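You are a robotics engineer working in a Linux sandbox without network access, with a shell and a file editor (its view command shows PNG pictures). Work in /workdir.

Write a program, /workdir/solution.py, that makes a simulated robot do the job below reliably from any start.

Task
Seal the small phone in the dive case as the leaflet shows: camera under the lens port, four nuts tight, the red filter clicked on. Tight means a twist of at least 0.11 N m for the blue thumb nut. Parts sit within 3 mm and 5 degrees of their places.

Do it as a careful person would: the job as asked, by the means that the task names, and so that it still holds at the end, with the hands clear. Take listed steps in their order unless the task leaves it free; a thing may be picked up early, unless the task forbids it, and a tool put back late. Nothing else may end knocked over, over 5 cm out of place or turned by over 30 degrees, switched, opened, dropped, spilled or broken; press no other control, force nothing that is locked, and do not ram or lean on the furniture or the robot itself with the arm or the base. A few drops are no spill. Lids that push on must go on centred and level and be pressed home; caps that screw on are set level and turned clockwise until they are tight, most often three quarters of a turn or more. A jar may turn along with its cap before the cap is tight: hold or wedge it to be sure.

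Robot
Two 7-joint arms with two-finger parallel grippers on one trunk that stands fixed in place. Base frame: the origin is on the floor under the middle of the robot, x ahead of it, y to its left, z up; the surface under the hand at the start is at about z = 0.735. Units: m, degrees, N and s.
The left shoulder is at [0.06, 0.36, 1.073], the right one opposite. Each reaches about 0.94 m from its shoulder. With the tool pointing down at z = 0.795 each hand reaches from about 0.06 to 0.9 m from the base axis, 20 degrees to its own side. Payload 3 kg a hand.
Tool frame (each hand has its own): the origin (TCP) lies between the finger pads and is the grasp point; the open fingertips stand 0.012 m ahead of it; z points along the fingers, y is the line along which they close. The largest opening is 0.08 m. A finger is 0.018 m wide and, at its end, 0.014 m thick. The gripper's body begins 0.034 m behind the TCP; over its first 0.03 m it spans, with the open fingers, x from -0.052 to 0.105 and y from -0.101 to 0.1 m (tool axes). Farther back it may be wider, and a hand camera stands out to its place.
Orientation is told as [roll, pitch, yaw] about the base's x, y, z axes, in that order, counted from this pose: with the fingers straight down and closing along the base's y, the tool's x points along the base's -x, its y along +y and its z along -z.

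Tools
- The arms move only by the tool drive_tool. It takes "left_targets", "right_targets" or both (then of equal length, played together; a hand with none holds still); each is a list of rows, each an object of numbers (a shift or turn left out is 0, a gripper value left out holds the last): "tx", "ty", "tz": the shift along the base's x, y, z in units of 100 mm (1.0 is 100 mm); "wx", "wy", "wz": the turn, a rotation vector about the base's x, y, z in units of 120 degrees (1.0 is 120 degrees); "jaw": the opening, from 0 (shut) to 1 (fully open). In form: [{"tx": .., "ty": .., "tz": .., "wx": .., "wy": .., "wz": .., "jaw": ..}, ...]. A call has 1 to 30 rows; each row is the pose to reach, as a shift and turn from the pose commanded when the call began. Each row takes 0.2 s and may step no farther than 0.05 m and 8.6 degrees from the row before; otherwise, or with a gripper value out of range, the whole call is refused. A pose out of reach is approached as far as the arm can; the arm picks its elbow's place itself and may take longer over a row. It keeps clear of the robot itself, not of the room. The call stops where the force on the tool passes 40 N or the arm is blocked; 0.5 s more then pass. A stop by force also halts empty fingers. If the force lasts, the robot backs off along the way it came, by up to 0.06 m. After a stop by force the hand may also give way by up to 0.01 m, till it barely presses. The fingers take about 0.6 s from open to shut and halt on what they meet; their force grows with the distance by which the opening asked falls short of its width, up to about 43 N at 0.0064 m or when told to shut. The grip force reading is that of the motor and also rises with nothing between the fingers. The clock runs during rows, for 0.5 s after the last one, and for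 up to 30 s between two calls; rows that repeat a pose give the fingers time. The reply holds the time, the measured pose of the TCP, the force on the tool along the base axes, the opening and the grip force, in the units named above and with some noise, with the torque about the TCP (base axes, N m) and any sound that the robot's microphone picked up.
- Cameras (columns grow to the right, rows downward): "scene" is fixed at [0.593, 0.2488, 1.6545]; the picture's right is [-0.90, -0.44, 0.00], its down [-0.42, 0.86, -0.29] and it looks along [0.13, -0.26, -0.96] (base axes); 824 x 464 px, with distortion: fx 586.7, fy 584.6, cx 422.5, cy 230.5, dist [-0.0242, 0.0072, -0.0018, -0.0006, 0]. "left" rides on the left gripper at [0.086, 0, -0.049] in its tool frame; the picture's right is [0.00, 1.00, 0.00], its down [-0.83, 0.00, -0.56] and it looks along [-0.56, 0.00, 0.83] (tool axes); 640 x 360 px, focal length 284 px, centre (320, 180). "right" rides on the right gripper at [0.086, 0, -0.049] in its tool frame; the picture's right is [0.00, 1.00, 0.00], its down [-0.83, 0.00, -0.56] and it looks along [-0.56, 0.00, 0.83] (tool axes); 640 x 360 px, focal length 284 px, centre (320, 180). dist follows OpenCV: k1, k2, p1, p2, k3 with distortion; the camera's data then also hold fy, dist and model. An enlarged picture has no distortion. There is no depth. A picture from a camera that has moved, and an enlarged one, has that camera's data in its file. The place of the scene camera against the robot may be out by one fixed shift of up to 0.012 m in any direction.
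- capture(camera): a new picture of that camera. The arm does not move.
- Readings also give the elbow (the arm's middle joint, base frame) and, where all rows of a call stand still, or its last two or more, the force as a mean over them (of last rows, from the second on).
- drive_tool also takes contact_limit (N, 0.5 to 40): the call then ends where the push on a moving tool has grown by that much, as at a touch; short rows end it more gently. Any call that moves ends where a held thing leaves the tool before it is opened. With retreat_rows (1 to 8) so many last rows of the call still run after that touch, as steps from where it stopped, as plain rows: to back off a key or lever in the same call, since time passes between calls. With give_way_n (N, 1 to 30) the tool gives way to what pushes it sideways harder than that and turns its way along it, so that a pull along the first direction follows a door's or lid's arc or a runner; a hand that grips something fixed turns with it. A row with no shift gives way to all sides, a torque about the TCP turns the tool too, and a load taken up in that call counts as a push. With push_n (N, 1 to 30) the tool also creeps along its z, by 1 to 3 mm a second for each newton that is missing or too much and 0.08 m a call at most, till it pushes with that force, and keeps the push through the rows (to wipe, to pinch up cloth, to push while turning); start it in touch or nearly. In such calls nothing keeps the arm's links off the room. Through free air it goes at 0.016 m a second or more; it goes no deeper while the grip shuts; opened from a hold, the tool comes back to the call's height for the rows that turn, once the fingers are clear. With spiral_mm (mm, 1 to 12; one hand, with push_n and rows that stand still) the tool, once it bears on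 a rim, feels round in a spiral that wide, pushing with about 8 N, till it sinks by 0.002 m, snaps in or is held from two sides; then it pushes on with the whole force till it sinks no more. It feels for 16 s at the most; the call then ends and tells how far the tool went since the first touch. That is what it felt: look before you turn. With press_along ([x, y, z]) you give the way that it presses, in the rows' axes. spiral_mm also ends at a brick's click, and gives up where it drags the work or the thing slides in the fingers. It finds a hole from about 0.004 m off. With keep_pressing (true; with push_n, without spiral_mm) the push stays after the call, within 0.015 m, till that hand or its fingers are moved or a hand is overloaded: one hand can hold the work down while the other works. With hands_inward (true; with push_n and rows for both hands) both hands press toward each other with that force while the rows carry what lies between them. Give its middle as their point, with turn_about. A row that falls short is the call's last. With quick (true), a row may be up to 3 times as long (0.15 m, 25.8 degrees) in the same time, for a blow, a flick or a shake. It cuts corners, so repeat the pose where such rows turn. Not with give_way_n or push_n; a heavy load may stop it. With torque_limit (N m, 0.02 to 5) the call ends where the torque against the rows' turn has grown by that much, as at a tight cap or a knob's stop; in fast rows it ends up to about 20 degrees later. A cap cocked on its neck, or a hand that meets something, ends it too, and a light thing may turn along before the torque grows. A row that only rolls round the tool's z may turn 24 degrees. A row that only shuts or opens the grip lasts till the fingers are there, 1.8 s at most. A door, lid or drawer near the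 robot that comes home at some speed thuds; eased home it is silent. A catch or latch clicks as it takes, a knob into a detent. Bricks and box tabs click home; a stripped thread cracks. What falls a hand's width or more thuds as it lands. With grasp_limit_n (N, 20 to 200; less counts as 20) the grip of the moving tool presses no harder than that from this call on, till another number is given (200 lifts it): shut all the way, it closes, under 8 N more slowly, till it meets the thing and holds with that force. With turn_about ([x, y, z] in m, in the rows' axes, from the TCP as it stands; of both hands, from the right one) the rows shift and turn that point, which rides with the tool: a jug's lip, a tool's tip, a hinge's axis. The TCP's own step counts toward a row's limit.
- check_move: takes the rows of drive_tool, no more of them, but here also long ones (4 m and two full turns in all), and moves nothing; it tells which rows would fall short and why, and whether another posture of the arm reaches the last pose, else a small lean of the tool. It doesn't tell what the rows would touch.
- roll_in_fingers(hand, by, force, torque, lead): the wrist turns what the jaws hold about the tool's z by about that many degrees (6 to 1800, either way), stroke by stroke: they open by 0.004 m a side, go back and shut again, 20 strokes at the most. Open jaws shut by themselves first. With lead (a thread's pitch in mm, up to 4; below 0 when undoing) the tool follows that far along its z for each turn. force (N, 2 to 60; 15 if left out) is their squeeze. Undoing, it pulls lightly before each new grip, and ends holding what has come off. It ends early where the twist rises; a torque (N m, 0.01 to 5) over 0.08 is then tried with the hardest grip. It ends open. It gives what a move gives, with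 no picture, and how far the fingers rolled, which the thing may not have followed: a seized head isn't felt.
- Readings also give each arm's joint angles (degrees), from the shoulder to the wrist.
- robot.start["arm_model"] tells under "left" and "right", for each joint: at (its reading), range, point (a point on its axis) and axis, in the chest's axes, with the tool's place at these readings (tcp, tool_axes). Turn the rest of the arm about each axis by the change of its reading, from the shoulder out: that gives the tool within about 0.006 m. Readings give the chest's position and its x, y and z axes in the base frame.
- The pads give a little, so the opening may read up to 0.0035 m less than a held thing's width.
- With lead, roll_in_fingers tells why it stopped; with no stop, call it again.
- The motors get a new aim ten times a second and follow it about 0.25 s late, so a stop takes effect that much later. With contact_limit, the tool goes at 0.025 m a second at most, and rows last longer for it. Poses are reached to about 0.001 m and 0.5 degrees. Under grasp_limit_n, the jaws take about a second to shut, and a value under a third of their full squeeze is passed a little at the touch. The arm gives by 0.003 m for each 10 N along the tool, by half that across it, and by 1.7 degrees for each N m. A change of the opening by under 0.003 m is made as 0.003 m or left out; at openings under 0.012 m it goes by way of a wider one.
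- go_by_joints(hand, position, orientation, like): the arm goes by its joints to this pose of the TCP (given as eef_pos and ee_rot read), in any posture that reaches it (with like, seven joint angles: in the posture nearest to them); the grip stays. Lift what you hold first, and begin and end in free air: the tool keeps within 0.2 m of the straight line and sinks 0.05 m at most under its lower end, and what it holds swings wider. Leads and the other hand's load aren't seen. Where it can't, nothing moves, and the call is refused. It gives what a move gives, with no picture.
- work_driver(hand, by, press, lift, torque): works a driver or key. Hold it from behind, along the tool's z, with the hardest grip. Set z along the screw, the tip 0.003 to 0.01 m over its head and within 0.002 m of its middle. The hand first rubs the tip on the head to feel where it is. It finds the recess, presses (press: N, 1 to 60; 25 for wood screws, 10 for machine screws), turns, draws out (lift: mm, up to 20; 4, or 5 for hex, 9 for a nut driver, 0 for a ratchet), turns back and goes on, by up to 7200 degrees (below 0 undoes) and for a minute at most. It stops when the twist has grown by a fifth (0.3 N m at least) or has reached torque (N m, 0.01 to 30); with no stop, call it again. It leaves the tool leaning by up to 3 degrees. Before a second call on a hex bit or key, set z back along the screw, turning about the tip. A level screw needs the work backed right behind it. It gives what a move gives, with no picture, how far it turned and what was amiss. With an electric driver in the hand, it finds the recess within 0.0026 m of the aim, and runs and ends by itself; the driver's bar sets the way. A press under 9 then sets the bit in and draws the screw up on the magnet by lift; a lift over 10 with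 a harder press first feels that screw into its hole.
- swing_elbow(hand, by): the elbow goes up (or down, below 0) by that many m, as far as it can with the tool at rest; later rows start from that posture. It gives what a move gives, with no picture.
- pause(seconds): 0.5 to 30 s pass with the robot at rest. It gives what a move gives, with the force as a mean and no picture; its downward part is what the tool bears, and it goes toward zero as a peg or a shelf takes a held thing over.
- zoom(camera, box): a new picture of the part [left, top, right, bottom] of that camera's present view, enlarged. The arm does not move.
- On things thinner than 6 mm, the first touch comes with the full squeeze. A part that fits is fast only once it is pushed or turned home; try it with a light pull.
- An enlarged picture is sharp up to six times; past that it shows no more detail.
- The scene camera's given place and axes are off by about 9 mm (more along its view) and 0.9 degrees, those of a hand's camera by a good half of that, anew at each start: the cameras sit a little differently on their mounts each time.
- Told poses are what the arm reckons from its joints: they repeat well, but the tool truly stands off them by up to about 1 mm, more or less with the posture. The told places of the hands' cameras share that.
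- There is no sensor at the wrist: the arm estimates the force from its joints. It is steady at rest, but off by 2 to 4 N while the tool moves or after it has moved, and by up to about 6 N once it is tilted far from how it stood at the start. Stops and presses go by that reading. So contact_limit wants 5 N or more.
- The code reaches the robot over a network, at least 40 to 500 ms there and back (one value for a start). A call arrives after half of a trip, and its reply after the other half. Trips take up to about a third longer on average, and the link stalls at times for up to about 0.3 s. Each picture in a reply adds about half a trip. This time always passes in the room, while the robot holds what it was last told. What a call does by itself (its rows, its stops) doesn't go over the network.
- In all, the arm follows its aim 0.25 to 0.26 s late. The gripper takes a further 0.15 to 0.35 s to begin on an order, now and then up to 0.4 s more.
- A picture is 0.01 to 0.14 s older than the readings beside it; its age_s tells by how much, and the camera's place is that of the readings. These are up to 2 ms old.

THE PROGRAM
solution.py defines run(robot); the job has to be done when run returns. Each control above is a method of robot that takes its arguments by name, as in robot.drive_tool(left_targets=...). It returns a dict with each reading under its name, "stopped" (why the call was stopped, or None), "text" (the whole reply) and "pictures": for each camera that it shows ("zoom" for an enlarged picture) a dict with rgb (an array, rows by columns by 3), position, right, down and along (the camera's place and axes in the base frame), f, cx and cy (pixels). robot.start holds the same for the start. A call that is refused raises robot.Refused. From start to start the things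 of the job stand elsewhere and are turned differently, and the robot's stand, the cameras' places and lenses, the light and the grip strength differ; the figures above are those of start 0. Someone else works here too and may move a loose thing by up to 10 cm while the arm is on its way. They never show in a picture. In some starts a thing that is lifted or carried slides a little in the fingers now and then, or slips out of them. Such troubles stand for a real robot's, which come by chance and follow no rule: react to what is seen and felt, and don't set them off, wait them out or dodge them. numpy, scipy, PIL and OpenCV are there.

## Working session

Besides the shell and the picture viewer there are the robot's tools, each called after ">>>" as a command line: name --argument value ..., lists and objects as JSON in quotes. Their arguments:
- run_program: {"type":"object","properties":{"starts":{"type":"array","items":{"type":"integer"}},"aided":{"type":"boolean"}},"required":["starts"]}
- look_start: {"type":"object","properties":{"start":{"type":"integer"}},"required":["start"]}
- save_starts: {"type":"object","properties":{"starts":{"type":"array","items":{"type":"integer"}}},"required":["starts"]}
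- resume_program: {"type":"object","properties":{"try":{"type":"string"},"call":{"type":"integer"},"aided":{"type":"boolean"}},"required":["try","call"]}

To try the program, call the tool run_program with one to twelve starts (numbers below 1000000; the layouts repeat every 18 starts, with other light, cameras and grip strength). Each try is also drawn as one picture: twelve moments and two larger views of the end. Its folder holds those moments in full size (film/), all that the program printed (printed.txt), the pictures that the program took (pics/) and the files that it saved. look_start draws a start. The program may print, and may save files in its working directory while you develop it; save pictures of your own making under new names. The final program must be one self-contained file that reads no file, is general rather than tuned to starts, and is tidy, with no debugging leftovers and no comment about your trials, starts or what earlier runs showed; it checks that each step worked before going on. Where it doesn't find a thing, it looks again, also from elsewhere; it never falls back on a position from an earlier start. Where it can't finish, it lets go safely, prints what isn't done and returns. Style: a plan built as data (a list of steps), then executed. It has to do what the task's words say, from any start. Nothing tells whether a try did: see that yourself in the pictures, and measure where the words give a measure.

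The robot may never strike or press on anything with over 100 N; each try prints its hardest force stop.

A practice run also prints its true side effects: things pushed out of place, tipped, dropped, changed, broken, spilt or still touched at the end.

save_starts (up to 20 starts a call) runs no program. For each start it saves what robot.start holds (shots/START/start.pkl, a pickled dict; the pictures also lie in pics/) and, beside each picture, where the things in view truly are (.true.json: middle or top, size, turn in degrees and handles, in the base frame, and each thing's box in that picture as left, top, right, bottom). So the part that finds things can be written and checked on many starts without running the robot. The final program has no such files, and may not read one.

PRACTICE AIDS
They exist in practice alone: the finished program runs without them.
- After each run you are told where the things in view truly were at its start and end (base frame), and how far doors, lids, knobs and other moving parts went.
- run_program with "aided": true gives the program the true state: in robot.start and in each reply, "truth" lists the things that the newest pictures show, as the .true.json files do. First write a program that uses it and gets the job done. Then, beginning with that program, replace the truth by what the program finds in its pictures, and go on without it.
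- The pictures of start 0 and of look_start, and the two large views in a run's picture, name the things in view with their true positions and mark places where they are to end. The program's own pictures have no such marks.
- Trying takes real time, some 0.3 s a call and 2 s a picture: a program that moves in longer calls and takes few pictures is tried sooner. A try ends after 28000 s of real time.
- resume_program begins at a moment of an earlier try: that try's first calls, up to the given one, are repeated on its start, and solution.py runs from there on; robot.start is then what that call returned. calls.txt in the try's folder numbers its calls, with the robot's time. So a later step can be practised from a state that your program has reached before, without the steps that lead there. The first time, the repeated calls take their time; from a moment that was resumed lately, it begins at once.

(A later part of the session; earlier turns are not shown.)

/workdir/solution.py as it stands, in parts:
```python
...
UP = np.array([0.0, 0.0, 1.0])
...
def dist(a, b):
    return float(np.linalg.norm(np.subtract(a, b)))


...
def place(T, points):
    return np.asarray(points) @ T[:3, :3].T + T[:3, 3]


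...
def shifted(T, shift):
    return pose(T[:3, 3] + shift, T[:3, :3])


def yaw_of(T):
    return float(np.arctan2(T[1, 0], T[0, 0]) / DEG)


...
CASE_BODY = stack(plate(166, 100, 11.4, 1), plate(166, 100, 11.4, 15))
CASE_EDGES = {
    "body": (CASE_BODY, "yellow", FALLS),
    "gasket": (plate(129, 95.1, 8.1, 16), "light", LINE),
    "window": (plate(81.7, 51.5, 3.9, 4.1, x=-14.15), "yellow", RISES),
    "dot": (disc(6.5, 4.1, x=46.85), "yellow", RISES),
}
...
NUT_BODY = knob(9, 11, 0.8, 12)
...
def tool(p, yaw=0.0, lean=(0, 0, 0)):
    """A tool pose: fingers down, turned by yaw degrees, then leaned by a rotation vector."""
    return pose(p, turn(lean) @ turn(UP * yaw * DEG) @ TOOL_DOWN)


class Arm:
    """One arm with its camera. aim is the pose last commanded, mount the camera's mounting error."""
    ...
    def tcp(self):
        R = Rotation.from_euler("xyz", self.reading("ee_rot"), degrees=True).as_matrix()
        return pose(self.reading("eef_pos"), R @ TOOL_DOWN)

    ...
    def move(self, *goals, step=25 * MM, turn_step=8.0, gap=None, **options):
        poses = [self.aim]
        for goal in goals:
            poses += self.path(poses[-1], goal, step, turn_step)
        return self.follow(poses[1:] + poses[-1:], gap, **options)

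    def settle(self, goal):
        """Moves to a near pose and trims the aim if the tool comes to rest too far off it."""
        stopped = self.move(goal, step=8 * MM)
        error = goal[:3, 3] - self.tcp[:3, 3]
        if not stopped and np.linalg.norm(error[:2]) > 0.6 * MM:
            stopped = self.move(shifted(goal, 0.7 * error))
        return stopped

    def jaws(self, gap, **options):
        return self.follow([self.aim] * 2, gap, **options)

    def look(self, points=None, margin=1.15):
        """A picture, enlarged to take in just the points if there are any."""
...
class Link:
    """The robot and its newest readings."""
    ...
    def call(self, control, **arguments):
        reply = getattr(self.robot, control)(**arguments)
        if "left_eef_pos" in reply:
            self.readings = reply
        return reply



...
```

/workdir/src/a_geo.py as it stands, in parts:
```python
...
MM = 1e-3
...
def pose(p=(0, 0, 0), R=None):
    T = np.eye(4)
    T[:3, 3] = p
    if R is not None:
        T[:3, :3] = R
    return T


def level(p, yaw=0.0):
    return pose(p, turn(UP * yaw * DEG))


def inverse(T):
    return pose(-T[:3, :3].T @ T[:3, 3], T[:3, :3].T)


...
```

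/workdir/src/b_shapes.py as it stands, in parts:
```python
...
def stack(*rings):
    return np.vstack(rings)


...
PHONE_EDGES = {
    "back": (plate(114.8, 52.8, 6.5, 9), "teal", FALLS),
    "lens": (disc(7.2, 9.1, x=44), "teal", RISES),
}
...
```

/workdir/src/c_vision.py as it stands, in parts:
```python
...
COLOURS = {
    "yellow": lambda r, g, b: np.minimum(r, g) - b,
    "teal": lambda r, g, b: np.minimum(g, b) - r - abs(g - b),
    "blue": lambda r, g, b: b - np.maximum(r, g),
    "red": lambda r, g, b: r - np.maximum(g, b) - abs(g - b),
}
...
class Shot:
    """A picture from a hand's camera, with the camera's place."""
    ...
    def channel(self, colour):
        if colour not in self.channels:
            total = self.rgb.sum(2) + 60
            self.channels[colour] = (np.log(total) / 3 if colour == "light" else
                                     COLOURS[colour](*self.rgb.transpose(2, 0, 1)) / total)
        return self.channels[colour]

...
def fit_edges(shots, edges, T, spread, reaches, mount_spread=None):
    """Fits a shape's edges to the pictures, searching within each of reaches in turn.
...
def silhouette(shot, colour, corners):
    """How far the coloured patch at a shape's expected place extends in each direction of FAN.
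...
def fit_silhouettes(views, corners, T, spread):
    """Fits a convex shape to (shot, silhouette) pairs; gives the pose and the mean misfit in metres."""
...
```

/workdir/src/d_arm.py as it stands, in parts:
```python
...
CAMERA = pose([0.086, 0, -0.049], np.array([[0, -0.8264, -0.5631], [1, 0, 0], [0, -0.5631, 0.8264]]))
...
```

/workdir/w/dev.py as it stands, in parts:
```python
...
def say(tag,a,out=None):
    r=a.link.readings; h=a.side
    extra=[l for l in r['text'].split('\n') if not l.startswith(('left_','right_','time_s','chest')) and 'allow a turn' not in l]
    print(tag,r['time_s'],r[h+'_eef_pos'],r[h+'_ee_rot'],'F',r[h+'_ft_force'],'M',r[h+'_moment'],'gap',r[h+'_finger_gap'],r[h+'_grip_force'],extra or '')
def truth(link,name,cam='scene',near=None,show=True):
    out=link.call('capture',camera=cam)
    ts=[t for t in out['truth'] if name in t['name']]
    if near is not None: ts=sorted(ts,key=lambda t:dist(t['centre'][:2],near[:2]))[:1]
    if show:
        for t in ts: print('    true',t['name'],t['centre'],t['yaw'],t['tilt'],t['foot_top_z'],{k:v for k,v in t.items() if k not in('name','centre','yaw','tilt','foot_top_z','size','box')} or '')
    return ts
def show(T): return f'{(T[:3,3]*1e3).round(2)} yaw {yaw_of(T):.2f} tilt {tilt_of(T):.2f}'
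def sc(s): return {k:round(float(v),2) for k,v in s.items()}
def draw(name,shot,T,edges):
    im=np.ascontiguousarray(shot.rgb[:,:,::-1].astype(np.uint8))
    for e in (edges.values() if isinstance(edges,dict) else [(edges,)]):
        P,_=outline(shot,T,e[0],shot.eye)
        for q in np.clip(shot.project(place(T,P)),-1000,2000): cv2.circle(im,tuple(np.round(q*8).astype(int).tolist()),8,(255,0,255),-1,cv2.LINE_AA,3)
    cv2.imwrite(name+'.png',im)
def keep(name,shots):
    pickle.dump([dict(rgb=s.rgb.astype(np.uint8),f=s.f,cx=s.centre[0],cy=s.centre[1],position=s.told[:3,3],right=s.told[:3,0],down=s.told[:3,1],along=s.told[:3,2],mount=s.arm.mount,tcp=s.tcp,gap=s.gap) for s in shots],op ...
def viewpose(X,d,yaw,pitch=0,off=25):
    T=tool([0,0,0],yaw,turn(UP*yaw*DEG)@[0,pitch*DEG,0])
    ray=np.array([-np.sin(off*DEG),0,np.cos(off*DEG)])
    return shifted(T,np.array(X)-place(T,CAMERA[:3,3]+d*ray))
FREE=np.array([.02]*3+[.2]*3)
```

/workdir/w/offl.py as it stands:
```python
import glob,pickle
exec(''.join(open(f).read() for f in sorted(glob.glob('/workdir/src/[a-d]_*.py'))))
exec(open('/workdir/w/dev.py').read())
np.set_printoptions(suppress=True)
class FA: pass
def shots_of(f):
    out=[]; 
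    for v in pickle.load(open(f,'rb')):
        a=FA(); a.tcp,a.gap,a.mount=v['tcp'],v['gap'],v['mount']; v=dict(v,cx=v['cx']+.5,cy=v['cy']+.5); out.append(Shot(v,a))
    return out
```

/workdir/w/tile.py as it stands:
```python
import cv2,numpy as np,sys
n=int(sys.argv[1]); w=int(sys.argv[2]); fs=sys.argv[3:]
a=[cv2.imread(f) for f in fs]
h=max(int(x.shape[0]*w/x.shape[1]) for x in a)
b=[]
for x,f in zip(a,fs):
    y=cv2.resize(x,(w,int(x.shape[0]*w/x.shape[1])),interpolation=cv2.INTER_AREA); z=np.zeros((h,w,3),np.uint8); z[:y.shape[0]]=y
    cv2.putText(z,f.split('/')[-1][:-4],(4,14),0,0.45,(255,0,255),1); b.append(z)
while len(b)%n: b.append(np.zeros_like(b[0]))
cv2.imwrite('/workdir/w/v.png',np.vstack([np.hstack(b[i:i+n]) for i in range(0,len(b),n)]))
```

View /workdir/runs/010_start7/film.png

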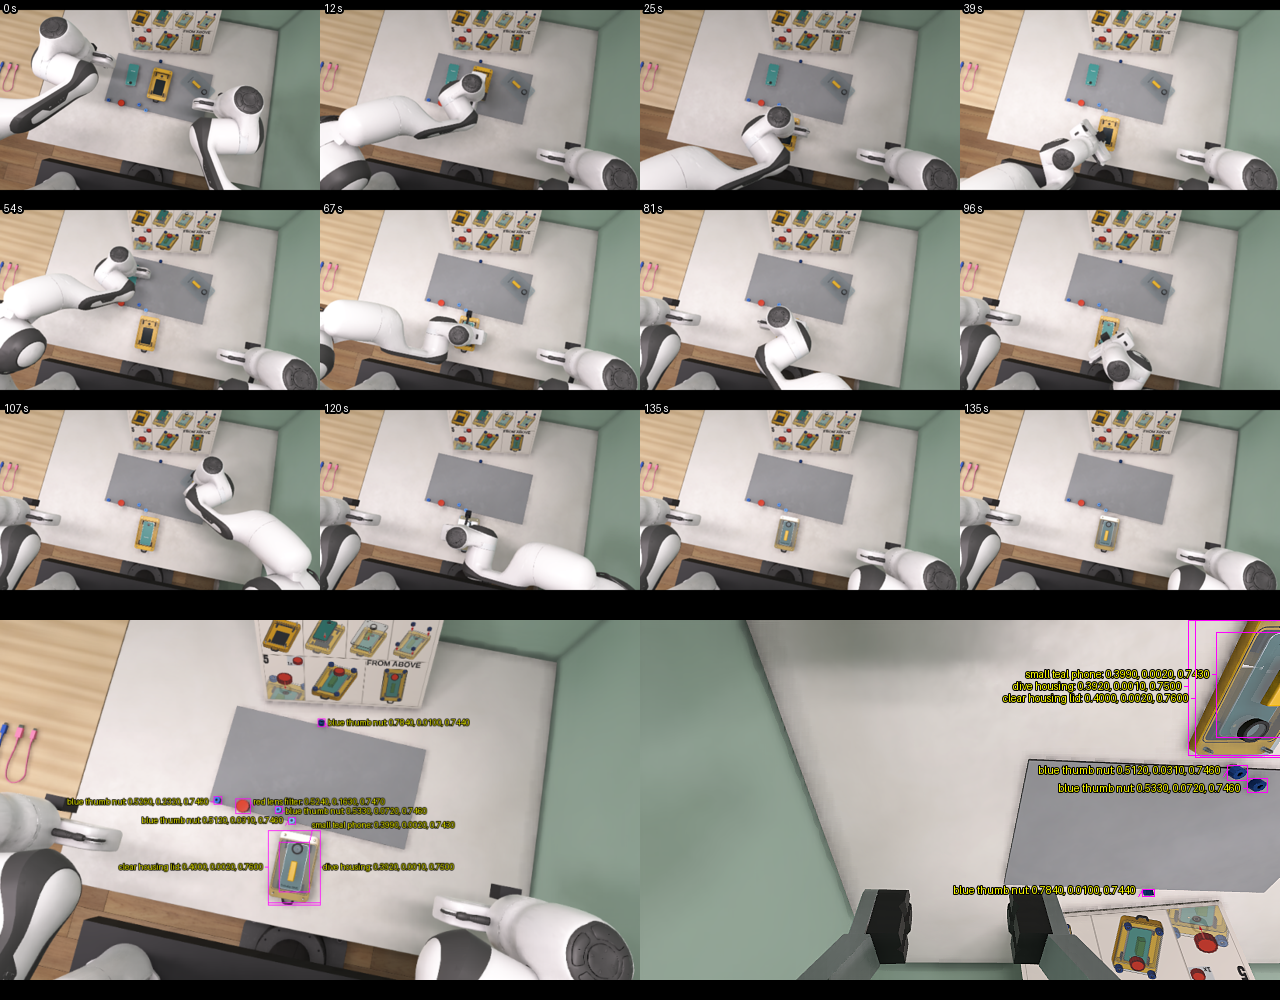

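```bash
cd /workdir/runs/010_start7; python ../../w/tile.py 2 800 pics/042_left.png pics/044_left.png pics/050_zoom.png pics/084_right.png pics/086_right.png pics/091_zoom.png
```

```text
(no output)
```

View /workdir/w/v.png

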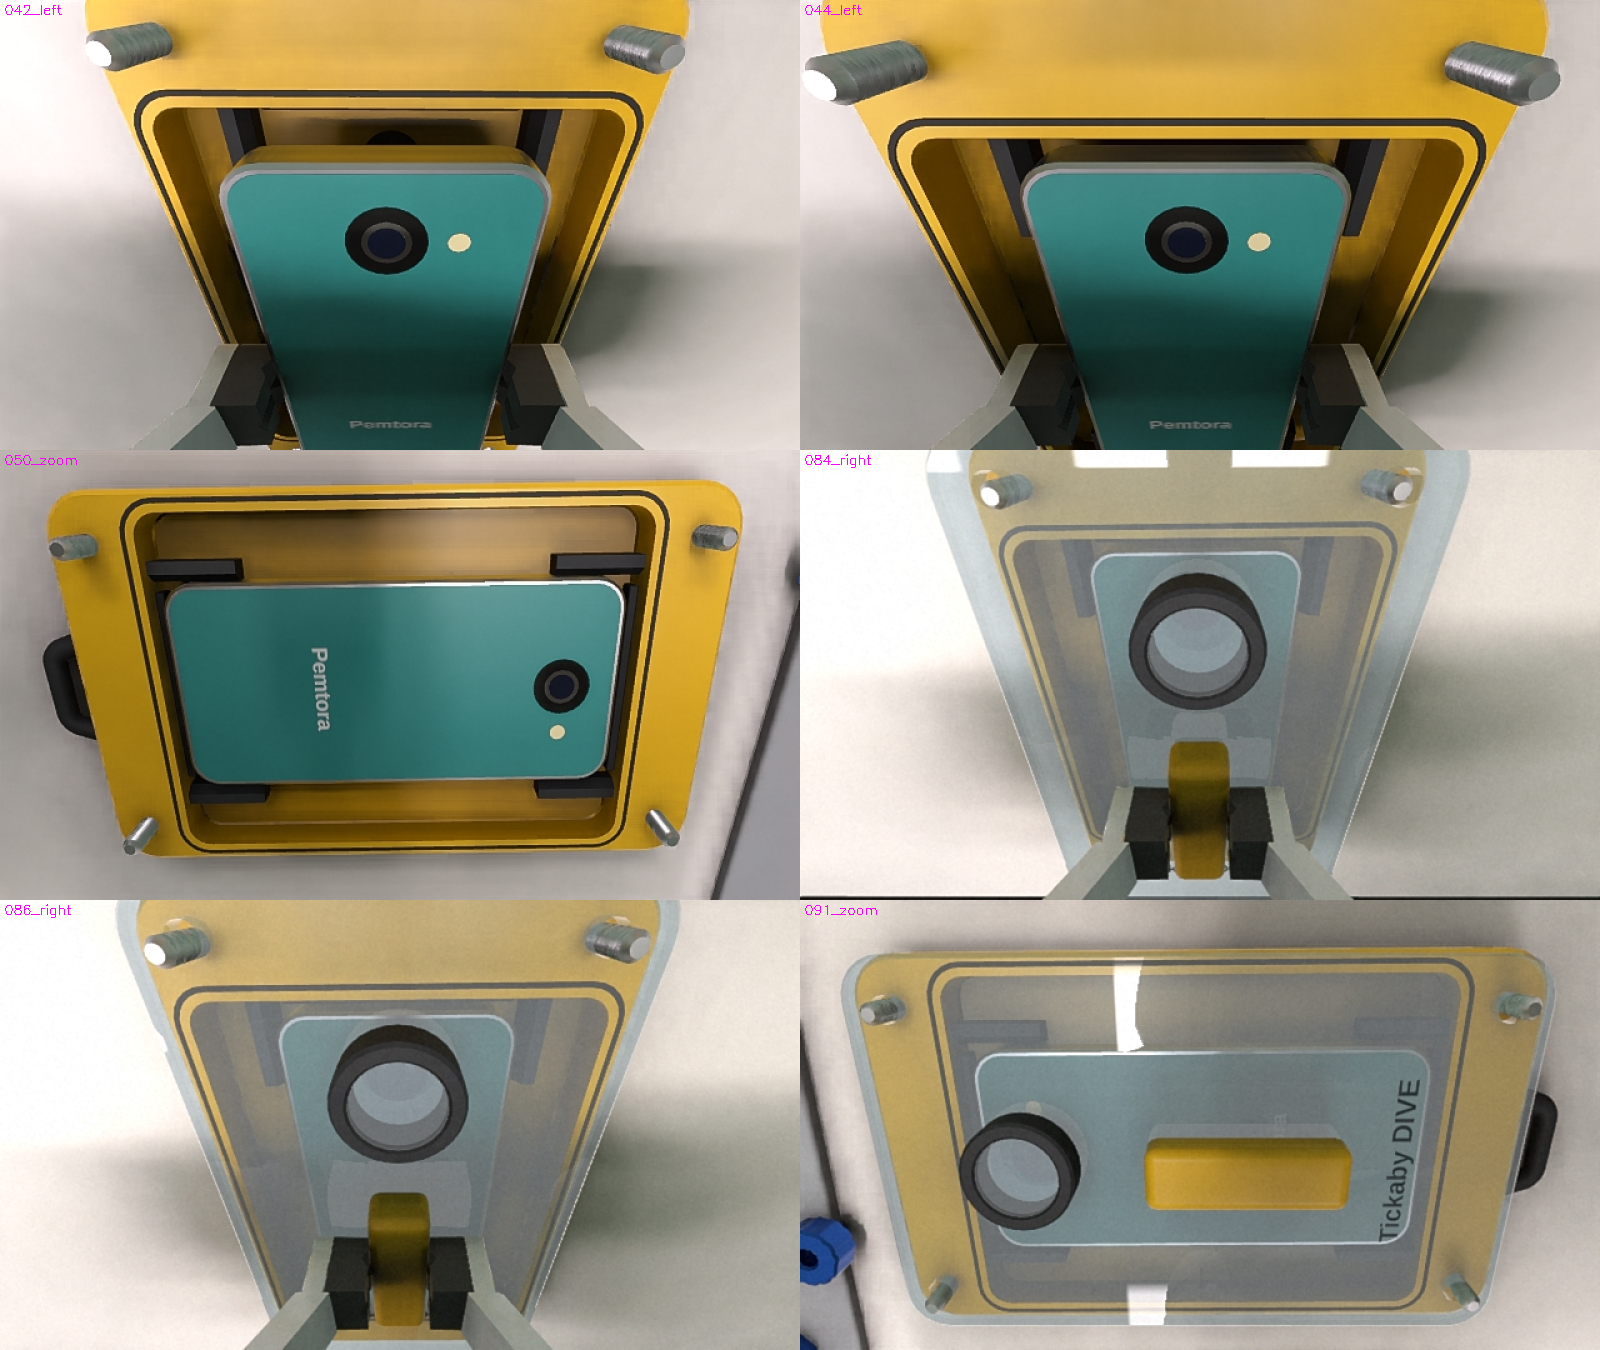

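```bash
cd /workdir; cat runs/010_start7/pics/050_zoom.json | head -50; cat > w/t1.py <<'E'
from offl import *
import json
def load(p,mount,gap=.06):
    j=json.load(open(p+'.json')); a=FA(); a.mount=np.array(mount); a.gap=gap
    j['rgb']=cv2.imread(p+'.png')[:,:,::-1]
    axes=np.stack([j[k] for k in ("right","down","along")],1)
    a.tcp=pose(j['position'],axes)@inverse(CAMERA)
    return Shot(j,a)
if __name__=='__main__':
    sh=load('/workdir/runs/010_start7/pics/050_zoom',[0.00254, 0.00075, 0.00532, -0.00581, -0.0002, -0.00289])
    W=level([.39858,.00158,.73455],.79)
    T=W@pose([0,0,.004])
    draw('/workdir/w/a',sh,T,PHONE_EDGES)
    for r in ([3*MM],[3*MM,1.5*MM],[1.5*MM,.8*MM],[3*MM,1.5*MM,.8*MM,.5*MM]):
        X,s=fit_edges([sh],PHONE_EDGES,T,FREE,r); print(show(inverse(W)@X),sc(s))
    draw('/workdir/w/b',sh,X,PHONE_EDGES)
    cv2.imwrite('/workdir/w/c.png',np.clip(128+sh.channel('teal')*400,0,255))
E
cd w; python t1.py; python tile.py 2 800 a.png b.png c.png
```

```text
{"position": [0.3997, 0.0521, 0.9089], "right": [1.0, -0.0025, 0.0033], "down": [-0.0036, -0.9122, 0.4098], "along": [0.0019, -0.4098, -0.9122], "f": 483.5, "cx": 330.7, "cy": 257.5, "age_s": 0.031}[-0.54  0.92  5.96] yaw 0.51 tilt 3.52 {'back': 0.94, 'lens': 1.0}
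[-0.86  0.99  6.1 ] yaw 0.95 tilt 4.58 {'back': 0.73, 'lens': 0.53}
[-0.45  0.62  5.65] yaw 0.18 tilt 1.18 {'back': 0.65, 'lens': 0.68}
[-0.99  1.02  6.21] yaw 1.30 tilt 4.74 {'back': 0.73, 'lens': 0.53}[ WARN:0@0.292] global loadsave.cpp:1063 imwrite_ Unsupported depth image for selected encoder is fallbacked to CV_8U.
```

View /workdir/w/v.png

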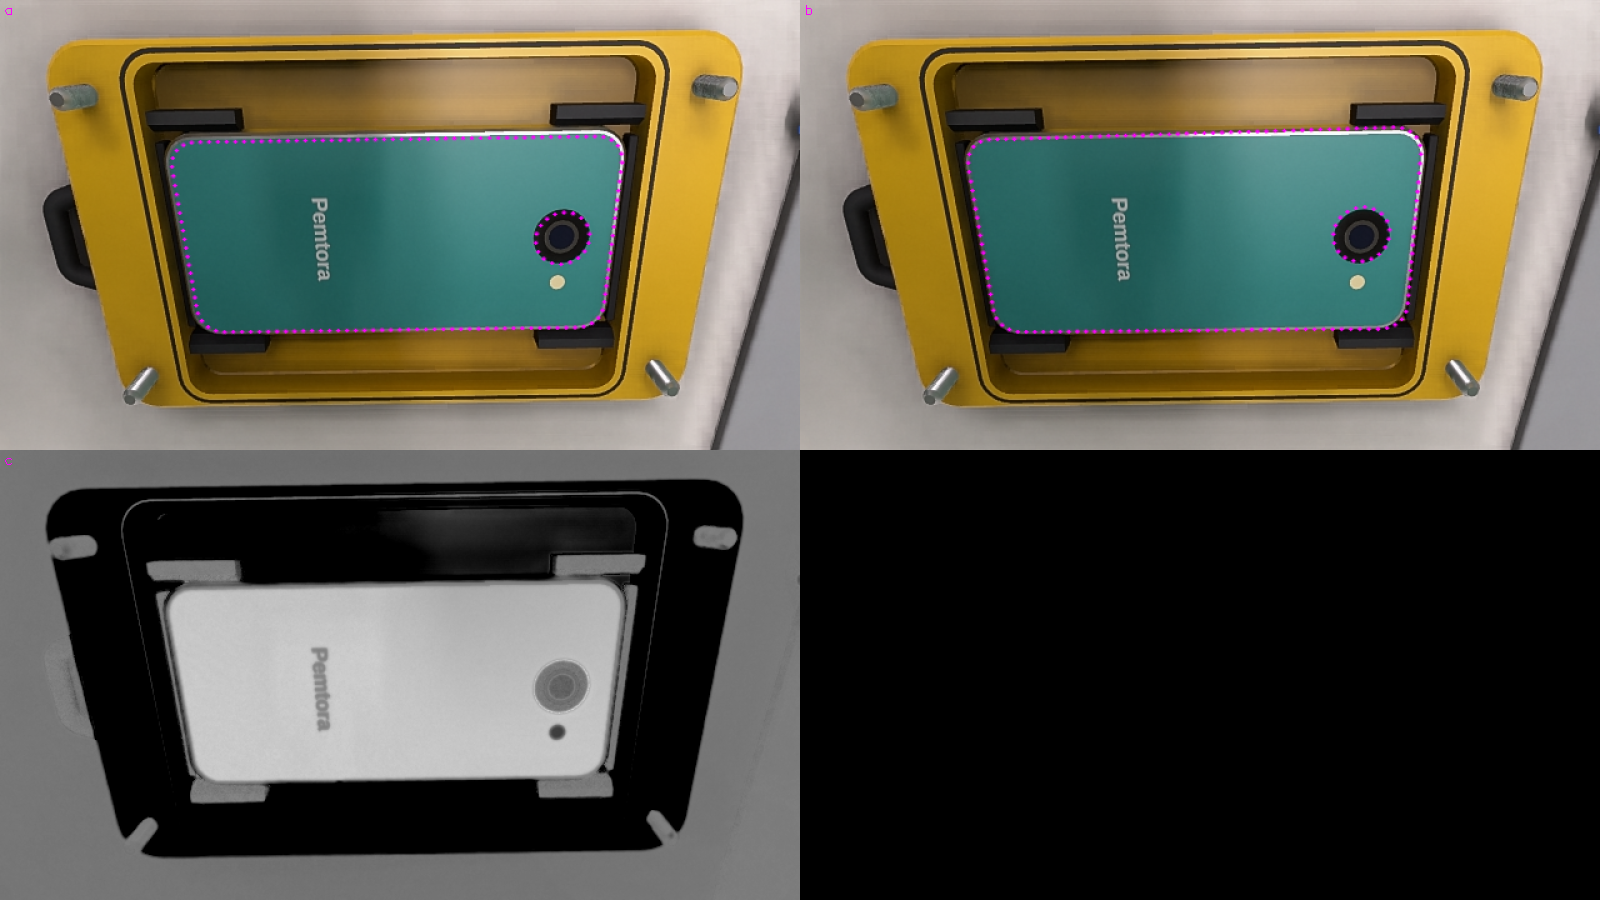

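```bash
cd /workdir; python - <<'E'
s=open('src/c_vision.py').read()
s=s.replace('''COLOURS[colour](*self.rgb.transpose(2, 0, 1)) / total)''','''np.maximum(COLOURS[colour](*self.rgb.transpose(2, 0, 1)) / total, 0))''')
open('src/c_vision.py','w').write(s)
E
cd w; python t1.py 2>/dev/null; cd ..
cat > w/e3.py <<'E'
np.set_printoptions(suppress=True)
E2={k:CASE_EDGES[k] for k in('body','gasket')}
def find_case(a,W,views=((-90,10,.17),(0,5,.2))):
    shots=[]
    for yaw,pitch,d in views:
        a.move(viewpose(W[:3,3]+[0,0,.012],d,yaw*a.sign,pitch,28)); shots.append(a.look(place(W,CASE_BODY),1.2))
    Wa,s=fit_edges(shots,E2,W,FREE,[6*MM,3*MM,1.5*MM,.8*MM,.5*MM]); print('case',show(Wa),sc(s))
    return level(Wa[:3,3],yaw_of(Wa))
def find_knob(a,P,B,col,views=((-60,-10,.16),(0,0,.15))):
    shots=[]
    for yaw,pitch,d in views:
        a.move(viewpose(P,d,yaw*a.sign,pitch,34),gap=.03 if col=='blue' else .05); shots.append(a.look(B+P,1.8))
    vs=[(sh,silhouette(sh,col,B+P)) for sh in shots]
    X,m=min([fit_silhouettes(vs,B,level(P,ph),FREE) for ph in (0,10,20)],key=lambda f:f[1]); print(col,show(X),m*1e3)
    return level(X[:3,3],yaw_of(X))
def in_hand(a,held,B,col,name):
    T=a.tcp@held; sh=a.look(place(T,B),1.8)
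    X,m=fit_silhouettes([(sh,silhouette(sh,col,place(T,B)))],B,T,np.array([.002,.002,.001,.03,.03,.3])); print('in hand',show(inverse(T)@X),m*1e3,(inverse(a.tcp)@X)[:3,3].round(5)); draw(name,sh,X,B); keep(name,[sh])
    return inverse(a.tcp)@X
def run(robot):
    link=Link(robot); L,R=Arm(link,'left'),Arm(link,'right')
    L.mount=np.array([0.00254, 0.00075, 0.00532, -0.00581, -0.0002, -0.00289])
    R.mount=np.array([0.00216, 0.00017, -0.00166, -0.00625, -0.01432, 0.0087])
    W=find_case(L,level([.399,.0015,.7346],.5))
    X=find_knob(L,np.array([0.533,0.072,0.7465]),NUT_BODY,'blue')
    G=tool(X[:3,3]+[0,0,.009],-30)
    L.move(shifted(G,UP*.04)); L.move(G,contact_limit=10); say('at',L); L.jaws(0); say('grip',L)
    held=inverse(L.tcp)@X
    L.move(shifted(G,UP*.04),step=.01)
    held=in_hand(L,held,NUT_BODY,'blue','held_nut')
    S=place(W,[.073,.038,.030+.0055])
    P=tool([0,0,0],-30); P=shifted(P,S-place(P,held[:3,3]))
    L.move(shifted(P,UP*.03),step=.015); L.settle(shifted(P,UP*.004)); say('above',L); print('goal',P[:3,3]); L.look(place(L.tcp@held,NUT_BODY),2.5)
    L.move(shifted(L.aim,-UP*.016),contact_limit=6); say('down',L); L.look(place(L.tcp@held,NUT_BODY),2.5)
    for i in range(3):
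        link.call('roll_in_fingers',hand='left',by=720,force=15,torque=0.14,lead=0.8); say('roll',L); L.aim=L.tcp
        L.look(place(L.tcp@held,NUT_BODY),2.5); truth(link,'nut',near=S,cam='left'); truth(link,'housing',cam='left')
        if 'tight' in link.readings['text'] or 'twist' in link.readings['text']: break
    L.move(shifted(L.aim,UP*.05),step=.01)
    W=find_case(L,W)
    truth(link,'',cam='left')
E
cat src/[a-d]_*.py w/dev.py w/e3.py > solution.py
```

```text
[-0.39  0.52  4.01] yaw -0.01 tilt 0.34 {'back': 1.0, 'lens': 1.0}
[-0.39  0.53  4.04] yaw 0.01 tilt 0.30 {'back': 1.0, 'lens': 1.0}
[-0.39  0.53  4.04] yaw 0.01 tilt 0.30 {'back': 1.0, 'lens': 1.0}
[-0.39  0.53  4.04] yaw 0.01 tilt 0.30 {'back': 1.0, 'lens': 1.0}
```

>>> resume_program --try "010_start7" --call 73 --aided true

```text
start 7: the program ran to its end; ended at 312 s after 36 calls; force stops 0; side effects: none; picture: runs/011_start7/film.png
truly, at the start (base frame, m): dive housing middle [0.65, -0.011, 0.756], turned -93.0 degrees; small teal phone middle [0.681, 0.141, 0.745], turned 91.0 degrees; clear housing lid middle [0.686, -0.207, 0.75], turned 147.0 degrees; blue thumb nut middle [0.533, 0.072, 0.746], turned 127.0 degrees; blue thumb nut middle [0.512, 0.031, 0.746], turned 70.0 degrees; blue thumb nut middle [0.526, 0.232, 0.746], turned 157.0 degrees; blue thumb nut middle [0.784, 0.01, 0.744], turned -109.0 degrees; red lens filter middle [0.524, 0.163, 0.747], turned 35.0 degrees; dive case board middle [0.642, -0.01, 0.738], turned -93.0 degrees; dive case leaflet middle [0.941, -0.022, 0.868], turned -82.0 degrees
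truly, at the end (base frame, m): dive housing middle [0.39, 0.005, 0.75], turned -90.0 degrees; small teal phone middle [0.397, 0.006, 0.743], turned -90.0 degrees; clear housing lid middle [0.398, 0.006, 0.76], turned -90.0 degrees; blue thumb nut middle [0.471, 0.044, 0.761], turned 127.0 degrees; blue thumb nut middle [0.512, 0.031, 0.746], turned 70.0 degrees; blue thumb nut middle [0.526, 0.232, 0.746], turned 157.0 degrees; blue thumb nut middle [0.784, 0.01, 0.744], turned -110.0 degrees; red lens filter middle [0.524, 0.163, 0.747], turned 35.0 degrees; dive case board middle [0.642, -0.01, 0.738], turned -93.0 degrees
51] [0.1, 0.2, -30.0] F [0.6, -0.6, 2.4] M [0.25, 0.04, -0.06] gap 0.0294 0.2 
grip 154.4 [0.5321, 0.0727, 0.755] [0.1, 0.2, -30.0] F [0.5, -0.8, 0.6] M [0.26, 0.01, -0.07] gap 0.0162 26.6 
in hand [0.51 0.5  0.04] yaw 0.35 tilt 0.85 0.08156305277137701 [-0.00077  0.00015  0.00895]
above 159.9 [0.4707, 0.0412, 0.783] [0.1, 0.2, -30.0] F [0.9, -1.1, 0.4] M [0.3, 0.19, 0.06] gap 0.0162 26.2 
goal [0.47080863 0.04074525 0.77911053]
down 161.4 [0.4709, 0.0412, 0.7742] [0.1, 0.1, -30.0] F [-0.3, 1.1, 5.0] M [-0.03, -0.09, 0.05] gap 0.0162 25.9 ["stopped in row 2 (left hand): the force on the tool changed by as much as was asked; the commanded pose now lies on the row's line, as far along as the tool got"]
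roll 202.1 [0.4699, 0.0424, 0.7723] [-0.5, -0.2, 149.7] F [1.1, -1.2, 1.7] M [0.31, 0.15, -0.17] gap 0.0262 0.1 ['fingers rolled: 720.0', 'strokes: 5']
    true blue thumb nut [0.471, 0.042, 0.765] 127.0 0 [0.759, 0.77] 
    true dive housing [0.391, 0.002, 0.75] -89.0 0 [0.735, 0.765] 
    true clear housing lid [0.399, 0.003, 0.76] -89.0 0 [0.751, 0.769] 
roll 252.2 [0.4695, 0.0437, 0.7712] [-0.7, 0.2, 149.7] F [-0.4, -0.3, 0.6] M [0.22, -0.06, -0.12] gap 0.0262 0.1 ['fingers rolled: 720.0', 'strokes: 5']
    true blue thumb nut [0.47, 0.043, 0.763] 127.0 0 [0.758, 0.769] 
    true dive housing [0.39, 0.004, 0.75] -89.0 0 [0.735, 0.765] 
    true clear housing lid [0.398, 0.004, 0.76] -89.0 0 [0.751, 0.769] 
roll 301.9 [0.4685, 0.0451, 0.7698] [-1.1, 0.4, 149.1] F [-1.3, -2.8, 0.5] M [0.43, -0.17, -0.06] gap 0.0262 0.0 ['fingers rolled: 720.0', 'strokes: 5']
    true blue thumb nut [0.471, 0.044, 0.761] 127.0 0 [0.756, 0.767] 
    true dive housing [0.39, 0.005, 0.75] -90.0 0 [0.735, 0.765] 
    true clear housing lid [0.398, 0.006, 0.76] -90.0 0 [0.751, 0.769] 
case [397.     5.98 734.21] yaw 0.60 tilt 0.22 {'body': 0.92, 'gasket': 0.94}
    true dive housing [0.39, 0.005, 0.75] -90.0 0 [0.735, 0.765] 
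    true small teal phone [0.397, 0.006, 0.743] -90.0 0 [0.739, 0.748] 
    true clear housing lid [0.398, 0.006, 0.76] -90.0 0 [0.751, 0.769] 
    true blue thumb nut [0.471, 0.044, 0.761] 127.0 0 [0.756, 0.767] 
    true blue thumb nut [0.512, 0.031, 0.746] 70.0 0 [0.741, 0.752] 
    true blue thumb nut [0.526, 0.232, 0.746] 157.0 0 [0.741, 0.752] 
    true blue thumb nut [0.784, 0.01, 0.744] -110.0 31 [0.733, 0.755] 
    true red lens filter [0.524, 0.163, 0.747] 35.0 0 [0.741, 0.754] 
    true dive case board [0.642, -0.01, 0.738] -93.0 0 [0.735, 0.741]
```

```bash
cd /workdir/runs/011_start7; cat calls.txt | tail -38 | tr '\n' ';'; ls pics | grep png; cat printed.txt | head -5; python ../../w/tile.py 3 600 held_nut.png $(ls pics/*zoom.png | tail -7)
```

```text
72 130.6 s zoom;73 135.1 s drive_tool;74 139.5 s drive_tool;75 139.6 s zoom;76 143.1 s drive_tool;77 143.2 s zoom;78 146.1 s drive_tool;79 146.2 s zoom;80 148.8 s drive_tool;81 148.9 s zoom;82 150.6 s drive_tool;83 153.0 s drive_tool;84 154.4 s drive_tool;85 156.2 s drive_tool;86 156.3 s zoom;87 158.2 s drive_tool;88 159.9 s drive_tool;89 160.0 s zoom;90 161.4 s drive_tool;91 161.5 s zoom;92 202.1 s roll_in_fingers;93 202.1 s zoom;94 202.3 s capture;95 202.4 s capture;96 252.2 s roll_in_fingers;97 252.2 s zoom;98 252.4 s capture;99 252.5 s capture;100 301.9 s roll_in_fingers;101 302.0 s zoom;102 302.1 s capture;103 302.3 s capture;104 304.3 s drive_tool;105 308.5 s drive_tool;106 308.6 s zoom;107 312.1 s drive_tool;108 312.2 s zoom;109 312.3 s capture;096_zoom.png
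099_zoom.png
101_zoom.png
103_zoom.png
109_zoom.png
113_zoom.png
115_zoom.png
118_zoom.png
119_left.png
120_left.png
123_zoom.png
124_left.png
125_left.png
128_zoom.png
129_left.png
130_left.png
133_zoom.png
135_zoom.png
136_left.png
case [398.97   1.69 734.67] yaw 0.63 tilt 0.23 {'body': 0.93, 'gasket': 0.96}
blue [532.26  72.02 746.01] yaw -5.98 tilt 0.66 0.07847223840057459
at 153.0 [0.5321, 0.0727, 0.7551] [0.1, 0.2, -30.0] F [0.6, -0.6, 2.4] M [0.25, 0.04, -0.06] gap 0.0294 0.2 
grip 154.4 [0.5321, 0.0727, 0.755] [0.1, 0.2, -30.0] F [0.5, -0.8, 0.6] M [0.26, 0.01, -0.07] gap 0.0162 26.6 
in hand [0.51 0.5  0.04] yaw 0.35 tilt 0.85 0.08156305277137701 [-0.00077  0.00015  0.00895]
```

View /workdir/w/v.png

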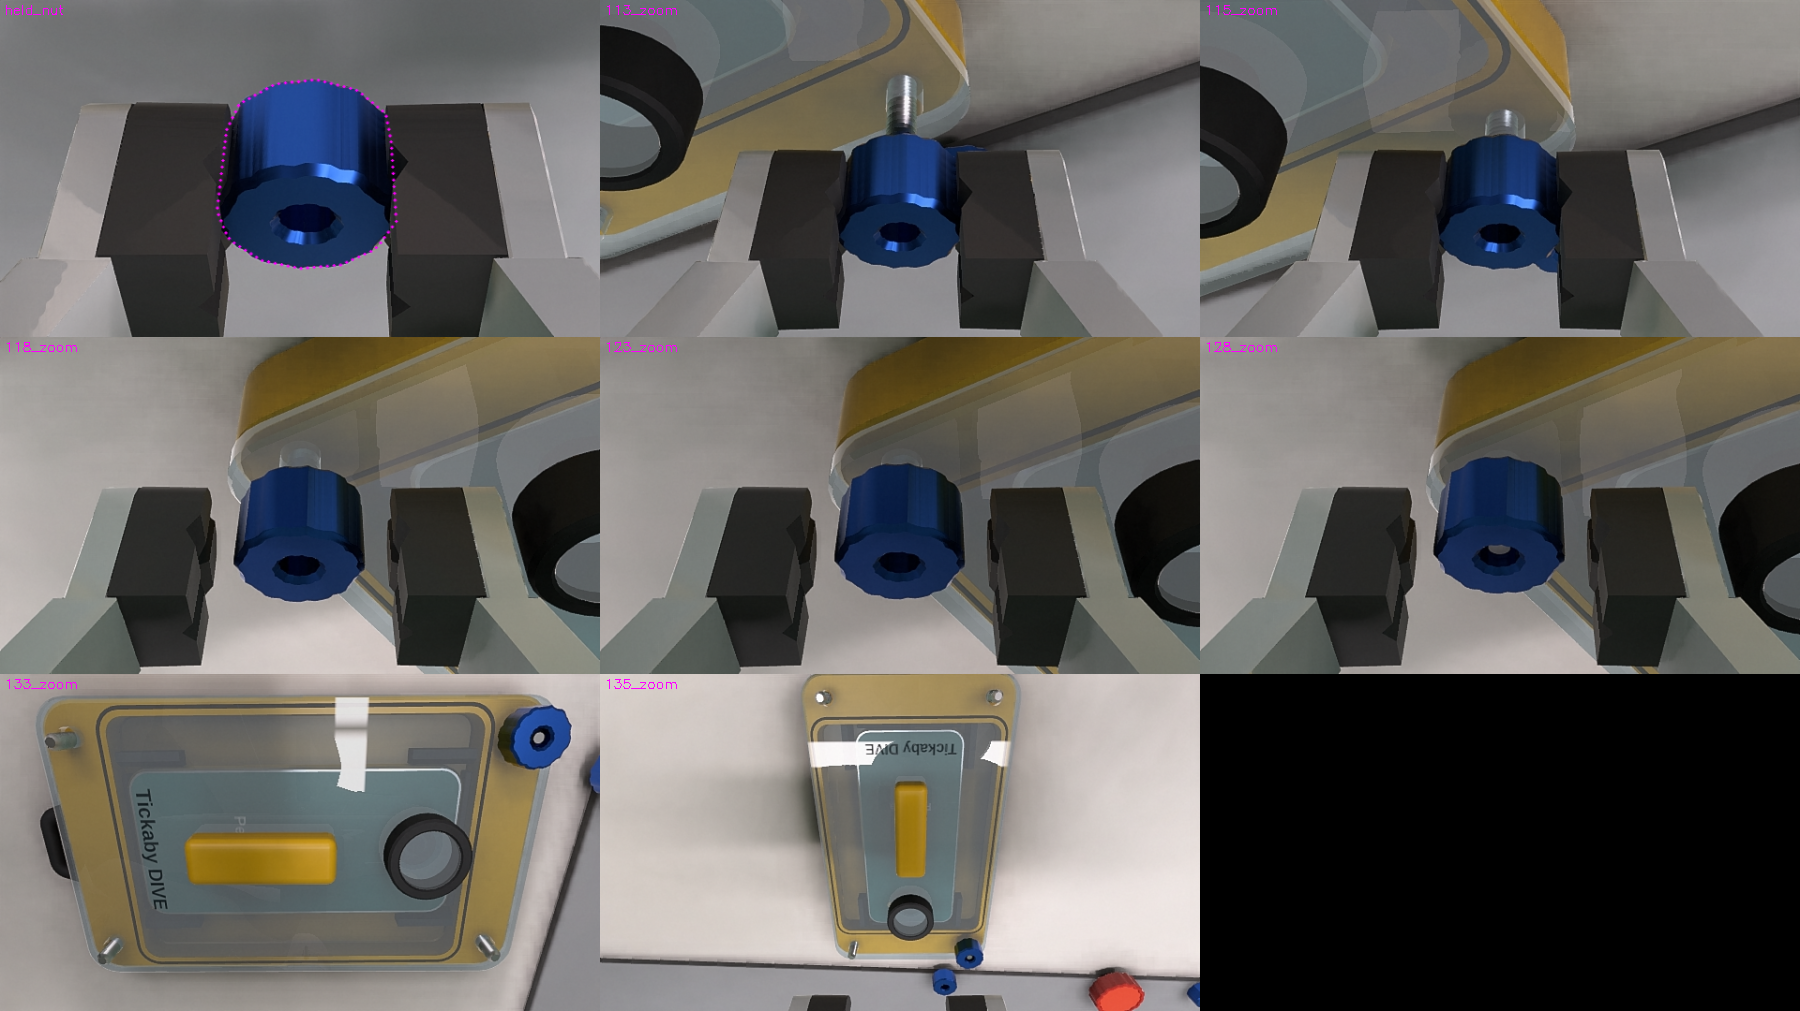

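```bash
cd /workdir; sed -n '1,/^def run/p' w/e3.py | head -n -1 > w/e3h.py; cat > w/e4.py <<'E'
def run(robot):
    link=Link(robot); link.call('pause',seconds=0.5); L,R=Arm(link,'left'),Arm(link,'right')
    L.mount=np.array([0.00254, 0.00075, 0.00532, -0.00581, -0.0002, -0.00289])
    S=np.array([.471,.044,.761])
    print(link.readings['text'])
    for i in range(3):
        link.call('roll_in_fingers',hand='left',by=720,force=15,torque=0.14,lead=0.8); say('roll',L); L.aim=L.tcp
        print({k:v for k,v in link.readings.items() if not k.startswith(('left','right','chest','text','truth','pictures'))})
        L.look(NUT_BODY+S,2.5); truth(link,'',cam='left')
    L.move(shifted(L.aim,UP*.05),step=.01)
E
cat src/[a-d]_*.py w/dev.py w/e3h.py w/e4.py > solution.py; sed -i 's/link=Link(robot); link.call/link=Link(robot); robot.start["arm_model"]=robot.start.get("arm_model",{s:{"point":[[0.06,0.36*k,0]]} for s,k in (("left",1),("right",-1))}); link.call/' solution.py
```

```text
(no output)
```

>>> resume_program --try "011_start7" --call 100 --aided true

```text
start 7: the program ran to its end; ended at 342 s after 11 calls; force stops 0; side effects: none; picture: runs/012_start7/film.png
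truly, at the start (base frame, m): dive housing middle [0.65, -0.011, 0.756], turned -93.0 degrees; small teal phone middle [0.681, 0.141, 0.745], turned 91.0 degrees; clear housing lid middle [0.686, -0.207, 0.75], turned 147.0 degrees; blue thumb nut middle [0.533, 0.072, 0.746], turned 127.0 degrees; blue thumb nut middle [0.512, 0.031, 0.746], turned 70.0 degrees; blue thumb nut middle [0.526, 0.232, 0.746], turned 157.0 degrees; blue thumb nut middle [0.784, 0.01, 0.744], turned -109.0 degrees; red lens filter middle [0.524, 0.163, 0.747], turned 35.0 degrees; dive case board middle [0.642, -0.01, 0.738], turned -93.0 degrees; dive case leaflet middle [0.941, -0.022, 0.868], turned -82.0 degrees
truly, at the end (base frame, m): dive housing middle [0.391, 0.005, 0.75], turned -90.0 degrees; small teal phone middle [0.398, 0.005, 0.743], turned -90.0 degrees; clear housing lid middle [0.399, 0.005, 0.76], turned -90.0 degrees; blue thumb nut middle [0.471, 0.043, 0.761], turned 109.0 degrees; blue thumb nut middle [0.512, 0.031, 0.746], turned 70.0 degrees; blue thumb nut middle [0.526, 0.232, 0.746], turned 157.0 degrees; blue thumb nut middle [0.784, 0.01, 0.744], turned -110.0 degrees; red lens filter middle [0.524, 0.163, 0.747], turned 35.0 degrees; dive case board middle [0.642, -0.01, 0.738], turned -93.0 degrees
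5] 
    true small teal phone [0.398, 0.005, 0.743] -89.0 0 [0.739, 0.748] 
    true clear housing lid [0.399, 0.005, 0.76] -90.0 0 [0.751, 0.769] 
    true blue thumb nut [0.471, 0.043, 0.761] 115.0 0 [0.756, 0.767] 
    true blue thumb nut [0.512, 0.031, 0.746] 70.0 0 [0.741, 0.752] 
    true blue thumb nut [0.526, 0.232, 0.746] 157.0 0 [0.741, 0.752] 
    true blue thumb nut [0.784, 0.01, 0.744] -110.0 31 [0.733, 0.755] 
    true red lens filter [0.524, 0.163, 0.747] 35.0 0 [0.741, 0.754] 
    true dive case board [0.642, -0.01, 0.738] -93.0 0 [0.735, 0.741] 
roll 327.3 [0.4703, 0.0441, 0.771] [-0.6, 0.1, 134.9] F [-0.8, 0.0, 1.7] M [0.05, -0.1, -0.12] gap 0.0262 0.0 ['fingers rolled: 2.0', 'strokes: 2', 'stopped: the twist at the wrist rose to the torque asked for']
{'stopped': 'the twist at the wrist rose to the torque asked for', 'time_s': 327.3, 'fingers rolled': 2.0, 'strokes': 2}
    true dive housing [0.391, 0.005, 0.75] -90.0 0 [0.735, 0.765] 
    true small teal phone [0.398, 0.005, 0.743] -89.0 0 [0.739, 0.748] 
    true clear housing lid [0.399, 0.005, 0.76] -90.0 0 [0.751, 0.769] 
    true blue thumb nut [0.471, 0.043, 0.761] 112.0 0 [0.756, 0.767] 
    true blue thumb nut [0.512, 0.031, 0.746] 70.0 0 [0.741, 0.752] 
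    true blue thumb nut [0.526, 0.232, 0.746] 157.0 0 [0.741, 0.752] 
    true blue thumb nut [0.784, 0.01, 0.744] -110.0 31 [0.733, 0.755] 
    true red lens filter [0.524, 0.163, 0.747] 35.0 0 [0.741, 0.754] 
    true dive case board [0.642, -0.01, 0.738] -93.0 0 [0.735, 0.741] 
roll 339.4 [0.4703, 0.0443, 0.7709] [-0.4, 0.1, 131.7] F [0.1, -1.9, 0.6] M [0.25, 0.02, -0.06] gap 0.0262 0.1 ['fingers rolled: 2.0', 'strokes: 2', 'stopped: the twist at the wrist rose to the torque asked for']
{'stopped': 'the twist at the wrist rose to the torque asked for', 'time_s': 339.4, 'fingers rolled': 2.0, 'strokes': 2}
    true dive housing [0.391, 0.005, 0.75] -90.0 0 [0.735, 0.765] 
    true small teal phone [0.398, 0.005, 0.743] -90.0 0 [0.739, 0.748] 
    true clear housing lid [0.399, 0.005, 0.76] -90.0 0 [0.751, 0.769] 
    true blue thumb nut [0.471, 0.043, 0.761] 109.0 0 [0.756, 0.767] 
    true blue thumb nut [0.512, 0.031, 0.746] 70.0 0 [0.741, 0.752] 
    true blue thumb nut [0.526, 0.232, 0.746] 157.0 0 [0.741, 0.752] 
    true blue thumb nut [0.784, 0.01, 0.744] -110.0 31 [0.733, 0.755] 
    true red lens filter [0.524, 0.163, 0.747] 35.0 0 [0.741, 0.754] 
    true dive case board [0.642, -0.01, 0.738] -93.0 0 [0.735, 0.741]
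```

```bash
cd /workdir/runs/012_start7; head -32 printed.txt | cut -c1-250; ls; ls pics
```

```text
time_s: 303.0
left_eef_pos: [0.4702, 0.0445, 0.771]
left_ee_rot: [-1.0, 0.4, 149.0]
left_ft_force: [-3.1, -1.0, 0.6]
left_mean force: [-3.17, -1.05, 0.64]
left_moment: [0.31, -0.32, -0.02]
left_finger_gap: 0.0262
left_grip_force: 0.1
left_joint angles: [-6.6, 38.0, 39.3, 128.3, -52.3, 30.8, -137.1]
left_elbow: [0.3092, 0.3359, 1.2832]
right_eef_pos: [0.4002, -0.36, 1.0499]
right_ee_rot: [0.0, -0.6, 0.2]
right_ft_force: [-1.2, -0.2, 0.3]
right_mean force: [-1.13, -0.14, 0.22]
right_moment: [0.12, -0.11, -0.1]
right_finger_gap: 0.0347
right_grip_force: 0.2
right_joint angles: [-28.4, -41.2, 27.1, 156.0, 19.8, 62.8, -16.7]
right_elbow: [-0.0562, -0.2539, 1.359]
chest position: [-0.0002, -0.0, 1.0731]
chest axes: [[1.0, 0.0, 0.0], [0.0, 1.0, 0.0], [0.0, 0.0, 1.0]]
roll 315.2 [0.4704, 0.044, 0.771] [-0.9, 0.1, 137.7] F [0.9, 0.6, 0.7] M [0.19, 0.02, 0.01] gap 0.0262 0.0 ['fingers rolled: 2.0', 'strokes: 2', 'stopped: the twist at the wrist rose to the torque asked for']
{'stopped': 'the twist at the wrist rose to the torque asked for', 'time_s': 315.2, 'fingers rolled': 2.0, 'strokes': 2}
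    true dive housing [0.391, 0.005, 0.75] -90.0 0 [0.735, 0.765] 
    true small teal phone [0.398, 0.005, 0.743] -89.0 0 [0.739, 0.748] 
    true clear housing lid [0.399, 0.005, 0.76] -90.0 0 [0.751, 0.769] 
    true blue thumb nut [0.471, 0.043, 0.761] 115.0 0 [0.756, 0.767] 
    true blue thumb nut [0.512, 0.031, 0.746] 70.0 0 [0.741, 0.752] 
    true blue thumb nut [0.526, 0.232, 0.746] 157.0 0 [0.741, 0.752] 
    true blue thumb nut [0.784, 0.01, 0.744] -110.0 31 [0.733, 0.755] 
    true red lens filter [0.524, 0.163, 0.747] 35.0 0 [0.741, 0.754] 
    true dive case board [0.642, -0.01, 0.738] -93.0 0 [0.735, 0.741] 
calls.txt
film
film.png
pics
printed.txt
solution.py
131_zoom.json
131_zoom.png
132_left.json
132_left.png
135_zoom.json
135_zoom.png
136_left.json
136_left.png
138_zoom.json
138_zoom.png
139_left.json
139_left.png
```

```bash
cd /workdir; cat > w/e4.py <<'E'
def run(robot):
    robot.start["arm_model"]=robot.start.get("arm_model",{s:{"point":[[0.06,0.36*k,0]]} for s,k in (("left",1),("right",-1))})
    link=Link(robot); link.call('pause',seconds=0.5); L,R=Arm(link,'left'),Arm(link,'right')
    L.mount=np.array([0.00254, 0.00075, 0.00532, -0.00581, -0.0002, -0.00289])
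    S=np.array([.471,.044,.761])
    def st(tag):
        ms=[link.call('pause',seconds=0.5)['left_moment'][2] for _ in range(2)]
        ts={t['name']:t for t in sorted(link.call('capture',camera='left')['truth'],key=lambda t:-dist(t['centre'],S))}
        print(tag,'yaw',link.readings['left_ee_rot'][2],'Mz',ms,'F',link.readings['left_ft_force'],'nut',ts['blue thumb nut']['yaw'],'case',ts['dive housing']['yaw'],ts['dive housing']['centre'],[l for l in link.readings['text'].split('\n') if 'ound' in l or 'hear' in l])
    p=L.tcp[:3,3].copy()
    L.move(tool(p,-90)); st('open'); L.move(tool(p,-92)); st('open'); L.move(tool(p,-94)); st('open'); L.move(tool(p,-90)); st('open')
    L.jaws(0); st('shut')
    for k in range(1,22):
        r=L.move(tool(p,-90-2*k)); ex=[l for l in link.readings['text'].split('\n') if not l.startswith(('left_','right_','time_s','chest')) and 'allow a turn' not in l]; st(f'{2*k} {ex or ""}')
    L.jaws(.027); st('open')
E
cat src/[a-d]_*.py w/dev.py w/e3h.py w/e4.py > solution.py
```

```text
(no output)
```

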